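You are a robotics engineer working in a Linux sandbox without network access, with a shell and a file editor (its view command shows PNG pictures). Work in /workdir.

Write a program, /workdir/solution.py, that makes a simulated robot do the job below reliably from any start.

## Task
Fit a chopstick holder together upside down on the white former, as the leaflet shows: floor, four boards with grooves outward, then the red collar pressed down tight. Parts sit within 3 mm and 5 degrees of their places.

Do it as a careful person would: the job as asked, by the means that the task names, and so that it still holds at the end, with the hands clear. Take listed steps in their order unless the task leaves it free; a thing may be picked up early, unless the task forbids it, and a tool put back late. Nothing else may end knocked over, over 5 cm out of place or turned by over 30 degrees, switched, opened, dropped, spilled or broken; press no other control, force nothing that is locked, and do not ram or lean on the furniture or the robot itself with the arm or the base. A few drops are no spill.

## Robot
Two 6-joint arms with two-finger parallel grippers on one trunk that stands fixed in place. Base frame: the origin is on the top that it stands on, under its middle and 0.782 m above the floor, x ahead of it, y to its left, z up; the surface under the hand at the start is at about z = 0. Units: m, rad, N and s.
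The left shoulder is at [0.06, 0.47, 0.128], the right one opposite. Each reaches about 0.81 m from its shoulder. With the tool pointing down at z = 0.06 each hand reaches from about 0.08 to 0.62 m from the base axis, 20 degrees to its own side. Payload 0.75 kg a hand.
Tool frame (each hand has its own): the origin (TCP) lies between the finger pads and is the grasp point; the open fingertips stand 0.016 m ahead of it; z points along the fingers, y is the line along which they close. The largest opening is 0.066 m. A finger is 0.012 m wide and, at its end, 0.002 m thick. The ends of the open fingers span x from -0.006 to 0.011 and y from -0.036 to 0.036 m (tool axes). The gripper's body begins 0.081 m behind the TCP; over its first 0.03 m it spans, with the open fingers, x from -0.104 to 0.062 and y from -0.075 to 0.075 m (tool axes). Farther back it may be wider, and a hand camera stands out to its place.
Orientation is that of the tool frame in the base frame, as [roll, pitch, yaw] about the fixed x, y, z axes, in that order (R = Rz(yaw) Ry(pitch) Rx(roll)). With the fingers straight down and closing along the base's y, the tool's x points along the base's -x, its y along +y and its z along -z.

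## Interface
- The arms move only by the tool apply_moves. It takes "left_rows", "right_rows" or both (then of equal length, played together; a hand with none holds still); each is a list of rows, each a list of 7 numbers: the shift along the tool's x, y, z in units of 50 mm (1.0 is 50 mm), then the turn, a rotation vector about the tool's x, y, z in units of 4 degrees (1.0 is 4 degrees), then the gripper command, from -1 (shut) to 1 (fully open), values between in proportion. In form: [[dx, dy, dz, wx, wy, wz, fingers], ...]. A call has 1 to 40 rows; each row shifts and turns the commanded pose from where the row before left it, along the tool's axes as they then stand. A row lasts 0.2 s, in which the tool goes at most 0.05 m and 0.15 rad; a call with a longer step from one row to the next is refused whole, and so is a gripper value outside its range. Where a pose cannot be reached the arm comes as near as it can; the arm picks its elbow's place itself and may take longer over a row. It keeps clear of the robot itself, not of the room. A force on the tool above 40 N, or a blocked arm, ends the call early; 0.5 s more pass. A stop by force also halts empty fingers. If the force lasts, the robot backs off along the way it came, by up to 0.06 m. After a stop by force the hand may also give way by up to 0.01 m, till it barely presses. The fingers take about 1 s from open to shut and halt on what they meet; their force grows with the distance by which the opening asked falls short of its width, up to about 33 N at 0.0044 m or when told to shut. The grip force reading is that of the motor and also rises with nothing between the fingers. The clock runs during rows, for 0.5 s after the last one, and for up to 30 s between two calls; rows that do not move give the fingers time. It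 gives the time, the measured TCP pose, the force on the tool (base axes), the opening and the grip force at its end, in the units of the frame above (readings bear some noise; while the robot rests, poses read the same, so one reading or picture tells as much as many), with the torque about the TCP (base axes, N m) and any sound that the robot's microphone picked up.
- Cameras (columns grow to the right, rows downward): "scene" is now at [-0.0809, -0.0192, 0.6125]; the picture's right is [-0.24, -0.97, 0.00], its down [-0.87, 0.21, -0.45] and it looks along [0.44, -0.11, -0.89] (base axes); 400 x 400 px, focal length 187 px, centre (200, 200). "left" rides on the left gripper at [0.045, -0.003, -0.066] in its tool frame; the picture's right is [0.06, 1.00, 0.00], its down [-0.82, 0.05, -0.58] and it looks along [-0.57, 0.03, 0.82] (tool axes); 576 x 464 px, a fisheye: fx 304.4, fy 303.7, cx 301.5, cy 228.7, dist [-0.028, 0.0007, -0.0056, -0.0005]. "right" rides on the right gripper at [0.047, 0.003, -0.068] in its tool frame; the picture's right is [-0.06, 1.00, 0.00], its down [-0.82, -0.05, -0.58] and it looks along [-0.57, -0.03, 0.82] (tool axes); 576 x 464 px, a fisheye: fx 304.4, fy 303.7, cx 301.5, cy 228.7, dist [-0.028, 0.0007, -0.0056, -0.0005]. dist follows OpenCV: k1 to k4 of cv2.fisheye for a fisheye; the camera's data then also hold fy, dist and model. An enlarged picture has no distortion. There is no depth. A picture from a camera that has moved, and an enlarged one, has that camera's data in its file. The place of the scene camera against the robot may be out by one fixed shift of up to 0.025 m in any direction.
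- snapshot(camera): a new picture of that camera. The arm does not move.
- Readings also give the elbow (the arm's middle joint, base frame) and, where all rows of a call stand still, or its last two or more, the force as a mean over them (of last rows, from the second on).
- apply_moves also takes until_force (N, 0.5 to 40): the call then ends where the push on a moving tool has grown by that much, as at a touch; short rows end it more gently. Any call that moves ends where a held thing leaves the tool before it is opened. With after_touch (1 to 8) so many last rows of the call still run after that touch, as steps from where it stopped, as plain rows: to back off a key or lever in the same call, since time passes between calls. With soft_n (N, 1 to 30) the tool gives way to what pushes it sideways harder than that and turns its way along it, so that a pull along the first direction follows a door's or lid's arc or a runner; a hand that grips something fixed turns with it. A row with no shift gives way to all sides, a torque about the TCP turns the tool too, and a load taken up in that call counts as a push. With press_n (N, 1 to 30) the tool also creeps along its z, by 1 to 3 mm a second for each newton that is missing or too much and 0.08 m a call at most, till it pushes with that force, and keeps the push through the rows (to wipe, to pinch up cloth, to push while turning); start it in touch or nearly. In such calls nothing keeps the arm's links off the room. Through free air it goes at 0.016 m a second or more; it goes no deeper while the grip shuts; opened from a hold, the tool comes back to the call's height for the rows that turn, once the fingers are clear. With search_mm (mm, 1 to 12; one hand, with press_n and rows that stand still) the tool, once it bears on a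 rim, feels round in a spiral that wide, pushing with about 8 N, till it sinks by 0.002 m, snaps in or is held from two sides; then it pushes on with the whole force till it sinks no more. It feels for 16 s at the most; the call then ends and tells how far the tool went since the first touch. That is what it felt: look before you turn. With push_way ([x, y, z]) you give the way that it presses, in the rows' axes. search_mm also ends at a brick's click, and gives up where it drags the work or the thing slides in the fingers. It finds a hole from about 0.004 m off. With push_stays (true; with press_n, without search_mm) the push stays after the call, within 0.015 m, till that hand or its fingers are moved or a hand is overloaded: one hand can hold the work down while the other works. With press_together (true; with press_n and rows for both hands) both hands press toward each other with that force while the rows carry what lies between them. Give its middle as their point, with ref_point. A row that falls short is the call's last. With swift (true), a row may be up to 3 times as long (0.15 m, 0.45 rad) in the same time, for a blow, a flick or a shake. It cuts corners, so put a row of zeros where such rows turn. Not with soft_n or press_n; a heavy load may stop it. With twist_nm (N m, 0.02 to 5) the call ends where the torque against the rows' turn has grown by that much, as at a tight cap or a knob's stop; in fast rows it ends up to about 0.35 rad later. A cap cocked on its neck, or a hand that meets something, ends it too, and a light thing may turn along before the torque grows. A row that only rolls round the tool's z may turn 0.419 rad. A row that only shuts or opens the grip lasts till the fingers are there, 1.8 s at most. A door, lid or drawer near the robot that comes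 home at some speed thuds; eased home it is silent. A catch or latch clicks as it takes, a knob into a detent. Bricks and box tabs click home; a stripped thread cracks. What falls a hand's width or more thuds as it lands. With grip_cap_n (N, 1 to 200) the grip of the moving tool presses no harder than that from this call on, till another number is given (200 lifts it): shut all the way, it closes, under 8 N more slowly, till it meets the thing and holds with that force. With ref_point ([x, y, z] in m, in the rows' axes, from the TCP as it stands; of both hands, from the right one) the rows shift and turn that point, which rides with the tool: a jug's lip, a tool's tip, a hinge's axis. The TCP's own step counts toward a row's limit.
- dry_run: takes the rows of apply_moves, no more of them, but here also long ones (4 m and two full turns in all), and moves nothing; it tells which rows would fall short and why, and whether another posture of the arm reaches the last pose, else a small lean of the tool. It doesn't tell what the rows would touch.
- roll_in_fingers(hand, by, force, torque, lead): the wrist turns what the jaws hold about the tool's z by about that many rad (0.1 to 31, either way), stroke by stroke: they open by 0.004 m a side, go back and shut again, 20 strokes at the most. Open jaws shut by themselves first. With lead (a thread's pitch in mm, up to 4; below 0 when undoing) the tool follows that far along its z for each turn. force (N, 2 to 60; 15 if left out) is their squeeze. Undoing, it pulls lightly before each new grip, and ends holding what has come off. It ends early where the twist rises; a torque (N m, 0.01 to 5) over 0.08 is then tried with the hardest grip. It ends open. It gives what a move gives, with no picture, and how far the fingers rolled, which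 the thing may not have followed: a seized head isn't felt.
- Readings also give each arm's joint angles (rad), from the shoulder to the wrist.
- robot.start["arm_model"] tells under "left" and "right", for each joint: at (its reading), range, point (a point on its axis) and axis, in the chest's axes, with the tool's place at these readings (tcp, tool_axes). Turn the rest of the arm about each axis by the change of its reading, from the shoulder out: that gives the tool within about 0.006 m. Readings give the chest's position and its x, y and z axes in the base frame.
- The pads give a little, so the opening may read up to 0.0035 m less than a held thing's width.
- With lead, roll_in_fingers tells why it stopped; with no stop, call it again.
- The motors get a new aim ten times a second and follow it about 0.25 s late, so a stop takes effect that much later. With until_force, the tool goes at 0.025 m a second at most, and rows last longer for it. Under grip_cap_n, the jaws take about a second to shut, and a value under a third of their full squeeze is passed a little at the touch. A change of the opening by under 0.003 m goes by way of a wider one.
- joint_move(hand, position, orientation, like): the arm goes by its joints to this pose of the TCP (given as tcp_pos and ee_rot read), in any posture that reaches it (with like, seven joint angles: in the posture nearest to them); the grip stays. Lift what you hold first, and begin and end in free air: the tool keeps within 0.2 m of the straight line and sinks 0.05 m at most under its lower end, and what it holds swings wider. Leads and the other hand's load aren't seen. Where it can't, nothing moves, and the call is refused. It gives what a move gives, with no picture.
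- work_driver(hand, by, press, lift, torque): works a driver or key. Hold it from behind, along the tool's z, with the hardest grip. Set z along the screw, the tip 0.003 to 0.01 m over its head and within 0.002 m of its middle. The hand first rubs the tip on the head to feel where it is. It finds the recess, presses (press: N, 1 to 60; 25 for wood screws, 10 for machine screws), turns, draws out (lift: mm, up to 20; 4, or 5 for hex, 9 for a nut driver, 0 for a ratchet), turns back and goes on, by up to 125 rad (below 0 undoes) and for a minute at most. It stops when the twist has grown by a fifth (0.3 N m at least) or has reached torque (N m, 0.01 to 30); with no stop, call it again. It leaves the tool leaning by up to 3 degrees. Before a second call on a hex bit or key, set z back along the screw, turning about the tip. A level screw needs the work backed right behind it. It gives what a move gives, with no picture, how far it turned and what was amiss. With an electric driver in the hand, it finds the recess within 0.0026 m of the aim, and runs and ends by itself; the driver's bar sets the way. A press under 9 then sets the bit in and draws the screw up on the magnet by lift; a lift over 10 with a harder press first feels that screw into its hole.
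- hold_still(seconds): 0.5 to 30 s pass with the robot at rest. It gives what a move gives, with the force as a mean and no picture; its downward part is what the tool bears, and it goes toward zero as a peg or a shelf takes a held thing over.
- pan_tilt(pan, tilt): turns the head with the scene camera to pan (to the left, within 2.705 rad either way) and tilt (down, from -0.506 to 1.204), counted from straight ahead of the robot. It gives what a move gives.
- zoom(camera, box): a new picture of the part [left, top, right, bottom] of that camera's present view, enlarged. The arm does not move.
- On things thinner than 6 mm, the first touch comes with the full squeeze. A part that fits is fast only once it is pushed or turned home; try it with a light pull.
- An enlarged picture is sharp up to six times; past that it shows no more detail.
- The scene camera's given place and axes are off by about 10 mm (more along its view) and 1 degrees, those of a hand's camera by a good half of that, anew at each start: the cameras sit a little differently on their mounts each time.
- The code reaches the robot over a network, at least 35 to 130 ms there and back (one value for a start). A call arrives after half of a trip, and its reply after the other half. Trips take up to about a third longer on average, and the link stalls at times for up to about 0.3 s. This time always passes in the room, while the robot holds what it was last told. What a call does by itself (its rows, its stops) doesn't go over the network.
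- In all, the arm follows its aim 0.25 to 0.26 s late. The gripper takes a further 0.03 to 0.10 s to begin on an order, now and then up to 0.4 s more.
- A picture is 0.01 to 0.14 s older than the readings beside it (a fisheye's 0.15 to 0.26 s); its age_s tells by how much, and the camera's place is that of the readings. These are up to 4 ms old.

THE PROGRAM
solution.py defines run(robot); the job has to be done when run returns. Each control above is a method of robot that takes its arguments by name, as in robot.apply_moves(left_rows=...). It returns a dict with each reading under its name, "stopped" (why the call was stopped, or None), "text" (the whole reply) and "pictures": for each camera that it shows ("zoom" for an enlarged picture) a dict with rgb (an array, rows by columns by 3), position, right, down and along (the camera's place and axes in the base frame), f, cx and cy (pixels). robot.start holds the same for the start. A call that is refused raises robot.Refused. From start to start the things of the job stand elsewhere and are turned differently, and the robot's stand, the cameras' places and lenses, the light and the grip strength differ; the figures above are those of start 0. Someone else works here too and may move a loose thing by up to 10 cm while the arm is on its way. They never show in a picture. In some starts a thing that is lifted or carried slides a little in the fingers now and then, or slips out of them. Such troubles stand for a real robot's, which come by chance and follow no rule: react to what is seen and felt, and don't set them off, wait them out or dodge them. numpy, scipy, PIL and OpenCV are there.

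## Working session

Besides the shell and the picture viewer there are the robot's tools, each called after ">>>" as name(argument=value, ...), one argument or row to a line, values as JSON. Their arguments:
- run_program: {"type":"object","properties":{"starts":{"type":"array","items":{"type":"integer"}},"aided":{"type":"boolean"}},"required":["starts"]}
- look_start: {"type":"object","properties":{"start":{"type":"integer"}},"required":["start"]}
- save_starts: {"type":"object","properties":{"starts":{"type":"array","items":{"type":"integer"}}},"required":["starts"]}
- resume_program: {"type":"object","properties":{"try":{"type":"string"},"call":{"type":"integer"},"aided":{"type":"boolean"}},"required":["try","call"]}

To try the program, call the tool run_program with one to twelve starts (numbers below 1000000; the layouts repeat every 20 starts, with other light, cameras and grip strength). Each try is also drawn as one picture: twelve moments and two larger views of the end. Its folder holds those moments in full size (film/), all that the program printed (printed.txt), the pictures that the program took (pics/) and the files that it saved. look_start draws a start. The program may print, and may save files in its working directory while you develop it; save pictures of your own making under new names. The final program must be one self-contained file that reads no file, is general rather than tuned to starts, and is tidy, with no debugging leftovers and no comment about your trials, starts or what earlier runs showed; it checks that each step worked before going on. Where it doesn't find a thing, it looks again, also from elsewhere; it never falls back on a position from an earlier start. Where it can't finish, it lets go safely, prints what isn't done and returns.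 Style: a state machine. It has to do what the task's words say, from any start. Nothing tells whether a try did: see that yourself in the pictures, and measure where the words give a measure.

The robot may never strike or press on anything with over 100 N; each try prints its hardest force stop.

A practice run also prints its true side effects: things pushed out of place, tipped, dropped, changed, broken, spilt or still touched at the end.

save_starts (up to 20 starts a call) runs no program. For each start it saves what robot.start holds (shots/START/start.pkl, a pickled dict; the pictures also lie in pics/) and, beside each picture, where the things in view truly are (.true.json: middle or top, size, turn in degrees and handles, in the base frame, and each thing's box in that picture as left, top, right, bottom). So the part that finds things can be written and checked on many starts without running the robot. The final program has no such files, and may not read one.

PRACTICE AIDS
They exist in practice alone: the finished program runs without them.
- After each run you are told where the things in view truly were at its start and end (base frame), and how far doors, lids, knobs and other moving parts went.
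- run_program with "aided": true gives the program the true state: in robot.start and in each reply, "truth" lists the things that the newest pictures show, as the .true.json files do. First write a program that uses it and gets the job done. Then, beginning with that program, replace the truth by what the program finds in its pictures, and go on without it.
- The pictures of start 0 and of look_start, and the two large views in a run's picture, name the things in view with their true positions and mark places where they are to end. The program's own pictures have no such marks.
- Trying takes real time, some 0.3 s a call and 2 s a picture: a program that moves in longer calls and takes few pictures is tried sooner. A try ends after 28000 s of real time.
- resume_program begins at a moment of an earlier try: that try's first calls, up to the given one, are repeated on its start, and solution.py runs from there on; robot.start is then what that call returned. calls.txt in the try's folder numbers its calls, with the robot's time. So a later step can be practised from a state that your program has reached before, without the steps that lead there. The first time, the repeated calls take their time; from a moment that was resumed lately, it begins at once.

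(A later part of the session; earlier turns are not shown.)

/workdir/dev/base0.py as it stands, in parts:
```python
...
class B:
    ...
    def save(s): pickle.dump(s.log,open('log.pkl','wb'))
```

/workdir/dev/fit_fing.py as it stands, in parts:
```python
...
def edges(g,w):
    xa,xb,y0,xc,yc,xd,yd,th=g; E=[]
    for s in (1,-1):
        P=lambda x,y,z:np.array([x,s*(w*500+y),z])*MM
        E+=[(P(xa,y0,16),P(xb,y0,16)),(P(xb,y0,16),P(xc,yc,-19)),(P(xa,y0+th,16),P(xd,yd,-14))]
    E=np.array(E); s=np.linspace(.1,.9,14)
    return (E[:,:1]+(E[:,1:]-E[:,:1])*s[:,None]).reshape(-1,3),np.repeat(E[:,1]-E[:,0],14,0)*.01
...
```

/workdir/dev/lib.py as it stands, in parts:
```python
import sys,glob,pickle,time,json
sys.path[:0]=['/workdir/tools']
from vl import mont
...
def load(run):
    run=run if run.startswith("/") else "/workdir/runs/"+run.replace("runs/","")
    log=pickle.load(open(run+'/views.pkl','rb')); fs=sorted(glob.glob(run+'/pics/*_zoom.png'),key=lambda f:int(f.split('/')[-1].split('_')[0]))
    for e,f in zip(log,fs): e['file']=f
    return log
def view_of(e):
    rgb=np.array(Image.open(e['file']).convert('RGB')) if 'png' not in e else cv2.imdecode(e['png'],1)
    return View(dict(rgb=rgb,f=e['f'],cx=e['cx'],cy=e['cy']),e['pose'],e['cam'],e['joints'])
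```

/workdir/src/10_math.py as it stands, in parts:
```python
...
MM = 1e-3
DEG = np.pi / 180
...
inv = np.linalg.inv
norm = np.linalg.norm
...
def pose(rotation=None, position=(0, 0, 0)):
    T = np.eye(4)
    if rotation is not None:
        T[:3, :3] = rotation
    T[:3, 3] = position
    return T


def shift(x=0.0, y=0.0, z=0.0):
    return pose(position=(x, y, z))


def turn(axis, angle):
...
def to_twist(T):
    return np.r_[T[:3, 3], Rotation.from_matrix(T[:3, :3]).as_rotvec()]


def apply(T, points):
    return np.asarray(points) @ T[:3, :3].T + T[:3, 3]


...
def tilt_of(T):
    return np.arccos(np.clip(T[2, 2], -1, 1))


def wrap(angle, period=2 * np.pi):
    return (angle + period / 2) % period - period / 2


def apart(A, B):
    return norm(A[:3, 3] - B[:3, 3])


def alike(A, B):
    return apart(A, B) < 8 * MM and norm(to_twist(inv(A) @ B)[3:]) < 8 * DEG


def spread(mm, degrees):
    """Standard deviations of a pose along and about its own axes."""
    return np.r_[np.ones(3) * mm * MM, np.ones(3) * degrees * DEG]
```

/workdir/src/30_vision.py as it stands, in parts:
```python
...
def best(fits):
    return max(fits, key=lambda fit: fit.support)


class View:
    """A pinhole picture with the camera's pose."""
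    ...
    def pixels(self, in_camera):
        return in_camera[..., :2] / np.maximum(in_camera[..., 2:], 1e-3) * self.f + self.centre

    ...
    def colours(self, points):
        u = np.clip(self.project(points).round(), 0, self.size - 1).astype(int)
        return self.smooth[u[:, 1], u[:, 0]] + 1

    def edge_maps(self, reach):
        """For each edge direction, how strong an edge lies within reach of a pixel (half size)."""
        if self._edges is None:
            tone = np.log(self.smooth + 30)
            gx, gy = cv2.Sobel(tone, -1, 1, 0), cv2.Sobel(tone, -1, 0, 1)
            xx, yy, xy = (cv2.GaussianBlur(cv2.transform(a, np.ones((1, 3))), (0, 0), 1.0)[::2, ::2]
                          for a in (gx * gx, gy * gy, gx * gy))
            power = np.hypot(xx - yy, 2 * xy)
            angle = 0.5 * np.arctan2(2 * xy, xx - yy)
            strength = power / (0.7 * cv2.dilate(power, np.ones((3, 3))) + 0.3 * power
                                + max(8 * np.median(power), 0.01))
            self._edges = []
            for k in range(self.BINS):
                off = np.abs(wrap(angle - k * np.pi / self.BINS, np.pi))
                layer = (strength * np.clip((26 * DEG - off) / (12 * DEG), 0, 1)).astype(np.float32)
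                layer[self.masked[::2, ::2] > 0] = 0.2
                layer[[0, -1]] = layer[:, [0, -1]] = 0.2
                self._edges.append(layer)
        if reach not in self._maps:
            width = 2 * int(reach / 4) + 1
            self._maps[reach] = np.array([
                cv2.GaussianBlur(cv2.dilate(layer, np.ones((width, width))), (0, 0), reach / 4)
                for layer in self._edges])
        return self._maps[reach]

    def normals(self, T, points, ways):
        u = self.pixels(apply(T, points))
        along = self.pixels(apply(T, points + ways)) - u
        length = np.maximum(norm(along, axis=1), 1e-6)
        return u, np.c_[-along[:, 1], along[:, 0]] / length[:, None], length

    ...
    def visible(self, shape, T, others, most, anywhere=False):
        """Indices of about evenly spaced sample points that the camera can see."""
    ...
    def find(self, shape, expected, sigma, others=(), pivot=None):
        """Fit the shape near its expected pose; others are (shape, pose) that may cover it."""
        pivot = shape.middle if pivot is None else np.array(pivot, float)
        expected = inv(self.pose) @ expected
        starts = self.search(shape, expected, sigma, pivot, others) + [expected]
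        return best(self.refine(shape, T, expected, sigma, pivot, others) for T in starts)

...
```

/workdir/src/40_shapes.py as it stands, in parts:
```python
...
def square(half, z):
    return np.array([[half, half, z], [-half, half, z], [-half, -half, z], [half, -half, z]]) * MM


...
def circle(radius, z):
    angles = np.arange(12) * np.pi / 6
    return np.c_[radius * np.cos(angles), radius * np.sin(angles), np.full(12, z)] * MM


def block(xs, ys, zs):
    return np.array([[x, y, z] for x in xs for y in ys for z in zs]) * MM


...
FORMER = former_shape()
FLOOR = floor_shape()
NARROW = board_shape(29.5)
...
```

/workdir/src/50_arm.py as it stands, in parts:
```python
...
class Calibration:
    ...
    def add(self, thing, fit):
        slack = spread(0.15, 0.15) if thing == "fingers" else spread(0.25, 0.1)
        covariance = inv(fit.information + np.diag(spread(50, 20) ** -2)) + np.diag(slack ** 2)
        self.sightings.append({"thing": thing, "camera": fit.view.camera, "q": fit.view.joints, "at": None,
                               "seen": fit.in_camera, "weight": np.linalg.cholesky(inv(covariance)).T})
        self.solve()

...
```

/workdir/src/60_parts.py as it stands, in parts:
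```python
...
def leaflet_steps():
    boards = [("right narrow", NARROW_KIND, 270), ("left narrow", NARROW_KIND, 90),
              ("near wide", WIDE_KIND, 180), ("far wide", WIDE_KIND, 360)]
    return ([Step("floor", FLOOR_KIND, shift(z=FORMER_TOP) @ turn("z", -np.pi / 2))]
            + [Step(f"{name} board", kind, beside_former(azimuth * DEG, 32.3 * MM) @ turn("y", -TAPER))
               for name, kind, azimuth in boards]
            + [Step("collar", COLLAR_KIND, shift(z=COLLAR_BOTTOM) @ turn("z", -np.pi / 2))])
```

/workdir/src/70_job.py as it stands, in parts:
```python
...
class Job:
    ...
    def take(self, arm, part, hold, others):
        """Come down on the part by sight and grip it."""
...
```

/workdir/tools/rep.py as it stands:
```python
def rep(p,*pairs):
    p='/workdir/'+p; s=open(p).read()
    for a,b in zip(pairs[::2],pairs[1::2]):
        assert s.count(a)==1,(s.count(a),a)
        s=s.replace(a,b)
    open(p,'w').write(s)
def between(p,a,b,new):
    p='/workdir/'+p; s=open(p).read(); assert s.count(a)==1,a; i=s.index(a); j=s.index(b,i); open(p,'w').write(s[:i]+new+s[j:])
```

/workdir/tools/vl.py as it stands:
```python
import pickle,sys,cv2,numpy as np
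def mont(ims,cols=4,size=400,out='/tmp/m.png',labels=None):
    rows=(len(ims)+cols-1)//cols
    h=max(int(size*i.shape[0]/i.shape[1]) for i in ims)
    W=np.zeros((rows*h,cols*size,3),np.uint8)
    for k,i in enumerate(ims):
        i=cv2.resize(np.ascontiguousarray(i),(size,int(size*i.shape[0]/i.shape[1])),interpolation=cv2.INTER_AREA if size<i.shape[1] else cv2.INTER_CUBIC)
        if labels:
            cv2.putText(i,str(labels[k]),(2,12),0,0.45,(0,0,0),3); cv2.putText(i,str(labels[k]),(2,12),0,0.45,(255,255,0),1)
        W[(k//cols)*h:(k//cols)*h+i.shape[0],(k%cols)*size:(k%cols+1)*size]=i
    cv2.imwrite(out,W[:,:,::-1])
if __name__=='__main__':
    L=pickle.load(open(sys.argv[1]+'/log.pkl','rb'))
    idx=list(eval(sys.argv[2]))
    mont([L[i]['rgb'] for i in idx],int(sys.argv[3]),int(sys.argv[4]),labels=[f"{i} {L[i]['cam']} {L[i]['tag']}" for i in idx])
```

View /tmp/m.png

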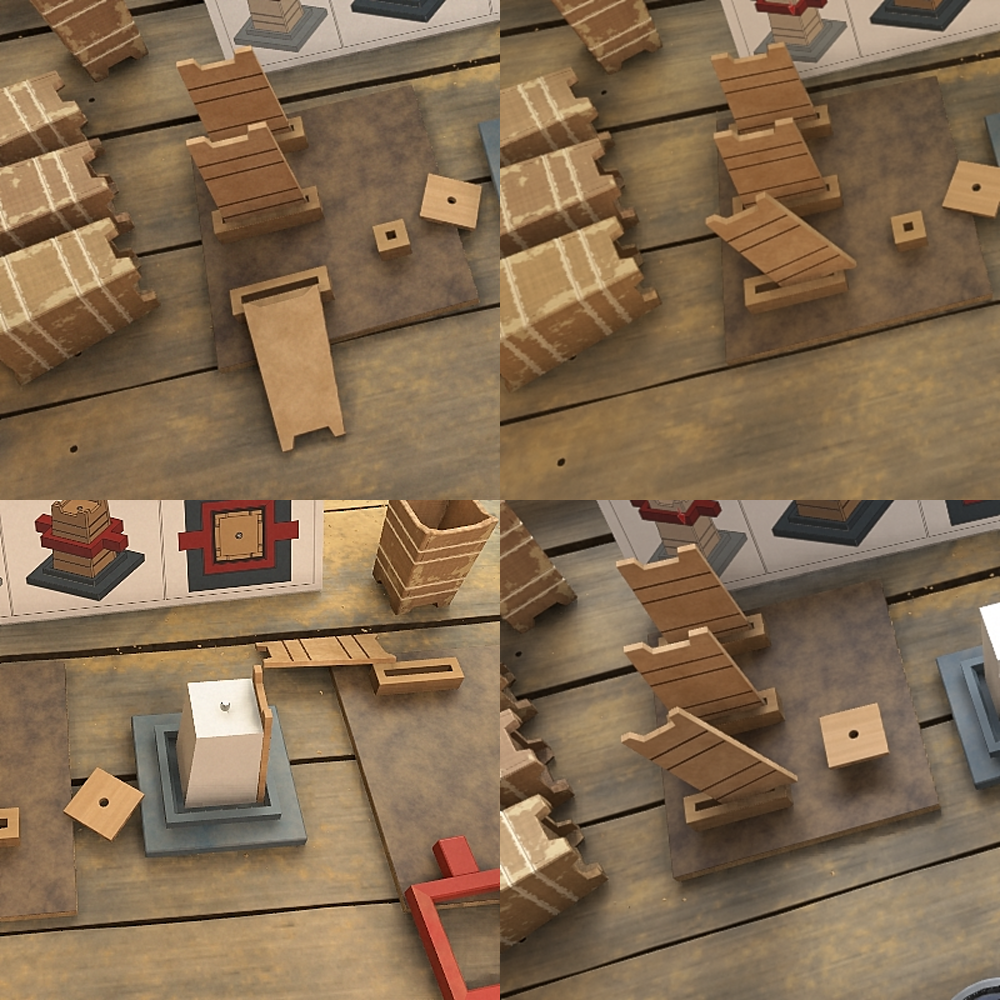

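```bash
cd /workdir
wc -l src/*.py; sed -n '/def looks_like/,/def sight/p' src/70_job.py | head -5; python3 - <<'E'
import sys; sys.path.insert(0,'/workdir/dev')
from lib import *
for run in ('020_start200','020_start201','020_start212','020_start214'):
    log=load(run); sv=[i for i,e in enumerate(log) if e['tag']=='survey' and log[i-1]['tag']!='survey']
    print(run,sv,[i for i,e in enumerate(log) if e['tag']=='survey' and e['cam']!='scene'][:16])
print(log[sv[-1]]['truth'][0])
E
```

```text
   82 src/10_math.py
  298 src/30_vision.py
  123 src/40_shapes.py
  343 src/50_arm.py
  131 src/60_parts.py
  685 src/70_job.py
 1662 total
    def looks_like(self, kind, fit):
        """Whether the colours inside the outline suit this kind of part."""
        if kind is COLLAR_KIND:
            red, green, _ = np.median(fit.view.colours(apply(fit.pose, square(39, 18))), axis=0)
            return red > 1.55 * green
020_start200 [12, 30, 62, 79, 101, 125, 144, 160, 178, 195, 216, 232, 251] []
020_start201 [12, 32, 64, 88, 111, 145, 168, 191, 223, 246, 270, 294, 318] [137, 138, 139, 140, 215, 216, 217, 218]
020_start212 [12, 29, 46, 65, 83, 111, 125, 141, 156, 170, 185, 200, 215, 230, 254, 268, 288] []
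020_start214 [12, 29, 47, 76, 93, 110, 138, 155, 176, 200, 217, 244, 266] [129, 130, 131, 132, 235, 236, 237, 238]
{'name': 'narrow side board', 'centre': [0.257, 0.142, 0.074], 'size': [0.059, 0.006, 0.118], 'yaw': -89.0, 'tilt': 19, 'foot_top_z': [0.009, 0.14]}
```

```bash
cd /workdir && cat > /tmp/wood.py <<'E'
import sys; sys.path.insert(0,'/workdir/dev')
from lib import *
ims=[]
for run,k in (('020_start200',232),('020_start212',231),('020_start214',217),('020_start201',137)):
    log=load(run); v=view_of(log[k]); s=np.log(cv2.GaussianBlur(v.rgb.astype(np.float32),(0,0),1.3)+1)
    a=s[...,0]-s[...,1]; b=s[...,1]-s[...,2]
    f=lambda x,lo,hi: cv2.applyColorMap((np.clip((x-lo)/(hi-lo),0,1)*255).astype(np.uint8),cv2.COLORMAP_TURBO)[...,::-1]
    ims.append(np.vstack([cv2.resize(np.ascontiguousarray(x),(280,280)) for x in (v.rgb,f(a,0.1,.5),f(b,.2,.7))]))
Image.fromarray(np.hstack(ims)).save('/tmp/m.png')
E
python3 /tmp/wood.py
```

```text
(no output)
```

View /tmp/m.png

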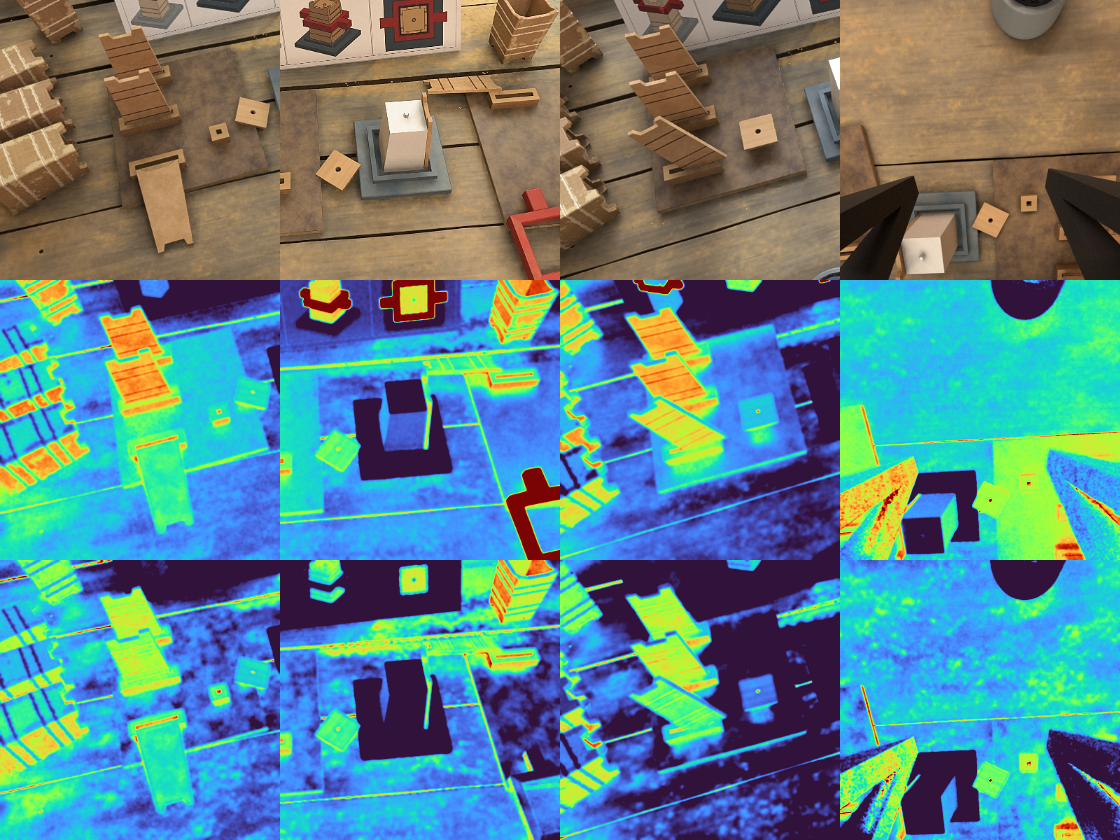

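```bash
cd /workdir
python3 - <<'E'
import sys; sys.path.insert(0,'/workdir/tools')
from rep import *
between('src/30_vision.py','    def edge_maps(','    def normals(','''    def edges(self):
        """For each edge direction, how strong an edge lies at each pixel (half size)."""
        if self._edges is None:
            tone = np.log(self.smooth + 30)
            gx, gy = cv2.Sobel(tone, -1, 1, 0), cv2.Sobel(tone, -1, 0, 1)
            xx, yy, xy = (cv2.GaussianBlur(cv2.transform(a, np.ones((1, 3))), (0, 0), 1.0)[::2, ::2]
                          for a in (gx * gx, gy * gy, gx * gy))
            power = np.hypot(xx - yy, 2 * xy)
            angle = 0.5 * np.arctan2(2 * xy, xx - yy)
            strength = power / (0.7 * cv2.dilate(power, np.ones((3, 3))) + 0.3 * power
                                + max(8 * np.median(power), 0.01))
            self._edges = []
            for k in range(self.BINS):
                off = np.abs(wrap(angle - k * np.pi / self.BINS, np.pi))
                layer = (strength * np.clip((26 * DEG - off) / (12 * DEG), 0, 1)).astype(np.float32)
                layer[self.masked[::2, ::2] > 0] = 0.2
                layer[[0, -1]] = layer[:, [0, -1]] = 0.2
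                self._edges.append(layer)
        return self._edges

    def ignore_edges_of(self, earlier):
        """Search only among the edges that an earlier picture from the same place does not have."""
        self._edges = [np.maximum(new - 1.5 * cv2.dilate(old, np.ones((3, 3))), 0)
                       for new, old in zip(self.edges(), earlier.edges())]
        self._maps = {}

    def edge_maps(self, reach):
        """For each edge direction, how strong an edge lies within reach of a pixel (half size)."""
        if reach not in self._maps:
            width = 2 * int(reach / 4) + 1
            self._maps[reach] = np.array([
                cv2.GaussianBlur(cv2.dilate(layer, np.ones((width, width))), (0, 0), reach / 4)
                for layer in self.edges()])
        return self._maps[reach]

''')
open('/workdir/src/30_vision.py','a').write('''
    def templates(self, shape):
        """A flat shape seen from all sides: its turn in the camera's axes, and edge points and ways."""
        flat = turn("y", np.pi / 2 * (np.ptp(shape.points, axis=0).argmin() == 0))
        turns, points, ways = [], [], []
        for slant in np.array([0, 25, 40, 52, 62, 71]) * DEG:
            for side in np.linspace(0, 2 * np.pi, 1 + int(19 * slant), endpoint=False):
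                aspect = turn("x", slant) @ turn("z", side) @ flat
                index = self.visible(shape, shift(z=0.4) @ aspect @ shift(*-shape.middle), (), 56, True)
                index = np.resize(index, 56)
                for spin in np.arange(0, 360, 9) * DEG:
                    turns.append((turn("z", spin) @ aspect)[:3, :3])
                    points.append((shape.points[index] - shape.middle) @ turns[-1].T)
                    ways.append(shape.ways[index] @ turns[-1].T)
        return np.array(turns), np.array(points), np.array(ways)

    def sweep(self, shape, count=30, step=5 * MM):
        """Likely poses of a shape that lies, stands or leans anywhere on the bench."""
        turns, points, ways = self.templates(shape)
        found, tile = [], self.size[0] / 5
        for corner in np.ndindex(5, 5):
            middle = (np.array(corner) + 0.5) * tile
            toward = self.turned_toward(middle)
            up = self.pose[2, :3] @ toward
            if up[2] > -0.4:
                continue
            distances = (0.008 - (points @ up).min(1) - self.pose[2, 3]) / up[2]
            placed = points + distances[:, None, None] * (0, 0, 1)
            u = self.pixels(placed @ toward.T)
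            along = self.pixels((placed + ways) @ toward.T) - u
            k = np.rint(np.arctan2(along[..., 0], -along[..., 1]) * self.BINS / np.pi).astype(int)
            pitch = step * self.f / distances.mean()
            maps = self.edge_maps(min((4, 6, 10, 16, 24), key=lambda reach: abs(reach - 1.4 * pitch)))
            pad = maps.shape[1]
            maps = np.pad((200 * maps).astype(np.uint8), ((0, 0), (pad, pad), (pad, pad)))
            spots = np.mgrid[0:tile:pitch, 0:tile:pitch].reshape(2, -1).T + np.array(corner) * tile
            bases = (np.rint(spots / 2).astype(int) + pad) @ (1, 3 * pad)
            offsets = np.rint((u - middle) / 2).astype(int) @ (1, 3 * pad) + k % self.BINS * maps[0].size
            merit = sum(maps.take(column[:, None] + bases).astype(np.uint16) for column in offsets.T)
            for i in np.argsort(merit.max(1))[-60:]:
                T = pose(self.turned_toward(spots[merit[i].argmax()])) @ pose(turns[i], (0, 0, distances[i]))
                found.append((int(merit[i].max()), self.pose @ T))
        kept = []
        for _, T in sorted(found, key=lambda entry: -entry[0]):
            near = [P for P in kept if apart(P, T) < 25 * MM]
            if len(kept) < count and len(near) < 6 and all(angle_between(P, T) > 25 * DEG for P in near):
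                kept.append(T)
        return [T @ shift(*-shape.middle) for T in kept]

    def turned_toward(self, pixel):
        """The camera's axes, turned so as to look through this pixel."""
        x, y = (pixel - self.centre) / self.f
        return (turn("y", np.arctan(x)) @ turn("x", -np.arctan2(y, np.hypot(x, 1))))[:3, :3]
''')
rep('src/10_math.py','''def alike(A, B):
    return apart(A, B) < 8 * MM and norm(to_twist(inv(A) @ B)[3:]) < 8 * DEG
''','''def angle_between(A, B):
    return np.arccos(np.clip(((A[:3, :3] * B[:3, :3]).sum() - 1) / 2, -1, 1))


def alike(A, B):
    return apart(A, B) < 8 * MM and angle_between(A, B) < 8 * DEG
''')
E
cat > dev/odd.py <<'E'
import sys; sys.path.insert(0,'/workdir/dev')
from lib import *
for run,k in (('020_start200',0),('020_start201',0),('020_start212',1),('020_start214',0)):
    log=load(run); sv=[i for i,e in enumerate(log) if e['tag']=='survey' and log[i-1]['tag']!='survey']
    for shape,name in ((NARROW,'narrow'),(FLOOR,'floor')):
        e=log[sv[-4]+k]; v=view_of(e); v.ignore_edges_of(view_of(log[sv[0]+k])); t0=time.time()
        G=v.sweep(shape); t1=time.time()
        tr=[t for t in e['truth'] if name in t['name']]
        out=[]
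        for i,T in enumerate(G):
            f=v.find(shape,T,spread(5,9)); d,t=min(((norm(apply(f.pose,shape.middle)-t['centre']),t.get('tilt',0)) for t in tr))
            out.append((f.support,i,d*1e3,tilt_of(f.pose)/DEG-t))
        print(run,name,'%.1fs %.1fs'%(t1-t0,time.time()-t1),' '.join('%.2f(#%d %.0f %.0f)'%o for o in sorted(out)[::-1][:7]))
E
python3 dev/odd.py
```

```text
020_start200 narrow 2.8s 1.3s 0.78(#15 154 42) 0.73(#13 156 -73) 0.68(#9 5 8) 0.68(#0 9 -0) 0.65(#18 40 27) 0.64(#23 14 -5) 0.63(#4 8 3)
020_start200 floor 3.1s 0.8s 0.83(#10 6 94) 0.82(#8 6 94) 0.81(#16 5 91) 0.80(#13 5 92) 0.80(#5 51 88) 0.79(#7 53 88) 0.76(#12 57 80)
020_start201 narrow 2.9s 1.1s 0.93(#1 15 1) 0.90(#3 19 1) 0.84(#11 20 135) 0.83(#18 9 136) 0.83(#29 143 131) 0.75(#27 140 128) 0.71(#9 50 15)
020_start201 floor 2.8s 0.7s 0.77(#27 150 -100) 0.74(#6 3 -57) 0.74(#21 41 -27) 0.73(#24 45 -56) 0.73(#25 45 -56) 0.73(#15 170 -6) 0.72(#4 19 -4)
020_start212 narrow 2.7s 1.1s 0.89(#3 18 0) 0.85(#5 23 10) 0.82(#1 13 -1) 0.82(#15 36 -17) 0.80(#6 51 52) 0.79(#8 75 50) 0.79(#7 31 -10)
020_start212 floor 2.9s 0.7s 0.91(#27 235 48) 0.89(#8 251 149) 0.88(#7 254 150) 0.86(#13 219 48) 0.85(#9 254 150) 0.83(#17 260 151) 0.81(#15 222 147)
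020_start214 narrow 2.9s 1.4s 0.96(#0 10 0) 0.94(#6 15 1) 0.93(#7 17 1) 0.91(#3 20 1) 0.84(#10 82 122) 0.83(#1 3 137) 0.81(#2 5 137)
020_start214 floor 3.1s 0.8s 0.80(#13 116 77) 0.80(#16 115 77) 0.76(#12 115 76) 0.74(#11 106 99) 0.74(#14 89 81) 0.72(#28 168 134) 0.72(#17 89 81)
```

```bash
cd /workdir && cat > /tmp/fp.py <<'E'
import sys; sys.path.insert(0,'/workdir/dev')
from lib import *
S=leaflet_steps(); R={}
for run in ('019_start104','019_start113','019_start114','018_start5','018_start8','020_start212'):
    log=load(run); seen=set()
    for e in log:
        if e['tag']!='review' or not e['fits']: continue
        f=e['fits'][0]; n=len(f['others'])
        if n in seen: continue
        seen.add(n); v=view_of(e); F=f['pose']@f['in_camera']
        v.masked=np.unpackbits(f['mask']).reshape(v.masked.shape)
        for k in (n-1,n):
            if k>5: continue
            st=S[k]; others=[(FORMER,F)]+[(s.kind.shape,F@s.seat) for s in S[:k]]; sp=st.kind.shape
            if st.kind.is_board: fit=best(v.find(sp,F@st.seat@turn('y',l*DEG),spread([.4,1.5,1],[.5,2,.7]),others,(0,0,0)) for l in (0,3,9,15,21)); P=block([0],(-9,-3,3,9),[109])
            elif k==5: fit=v.find(sp,F@st.seat,spread([.7,.7,4],2),others); P=square(39,18)
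            else: fit=v.find(sp,F@st.seat,spread(.8,3),others); P=circle(15,5)
            c=np.median(v.colours(apply(fit.pose,P)),axis=0)
            R.setdefault(('there' if k<n else 'absent',st.name.split()[-1]),[]).append('%.2f/%.2f'%(fit.support,c[0]/c[2]))
for k,v in R.items(): print(k,*v)
E
python3 /tmp/fp.py
```

```text
('there', 'floor') 0.99/2.17 0.99/1.96 0.99/1.91 0.99/1.69 1.00/1.78 0.92/1.13
('absent', 'board') 0.35/1.07 0.44/1.06 0.32/1.12 0.34/1.05 0.35/0.99 0.44/0.97 0.38/1.05 0.42/0.95 0.30/0.95 0.44/0.97 0.40/1.02 0.42/1.93 0.34/0.87 0.49/0.87 0.56/0.91 0.45/0.88 0.33/0.92 0.41/0.91 0.42/0.95 0.42/0.92 0.33/0.98 0.43/1.00
('there', 'board') 0.87/2.15 0.89/2.14 0.86/2.03 0.90/2.29 0.86/1.93 0.90/1.96 0.91/1.83 0.90/1.94 0.88/1.87 0.88/1.94 0.90/1.82 0.88/1.91 0.88/1.72 0.87/1.73 0.89/1.66 0.91/1.69 0.86/1.76 0.86/1.81 0.89/1.73 0.91/1.71 0.88/1.97
('absent', 'collar') 0.58/1.31 0.68/1.02 0.66/1.00 0.66/0.91 0.71/0.94
('there', 'collar') 0.95/2.24 0.90/2.04 0.95/1.70 0.96/1.98 0.43/1.15
('absent', 'floor') 0.92/1.15
```

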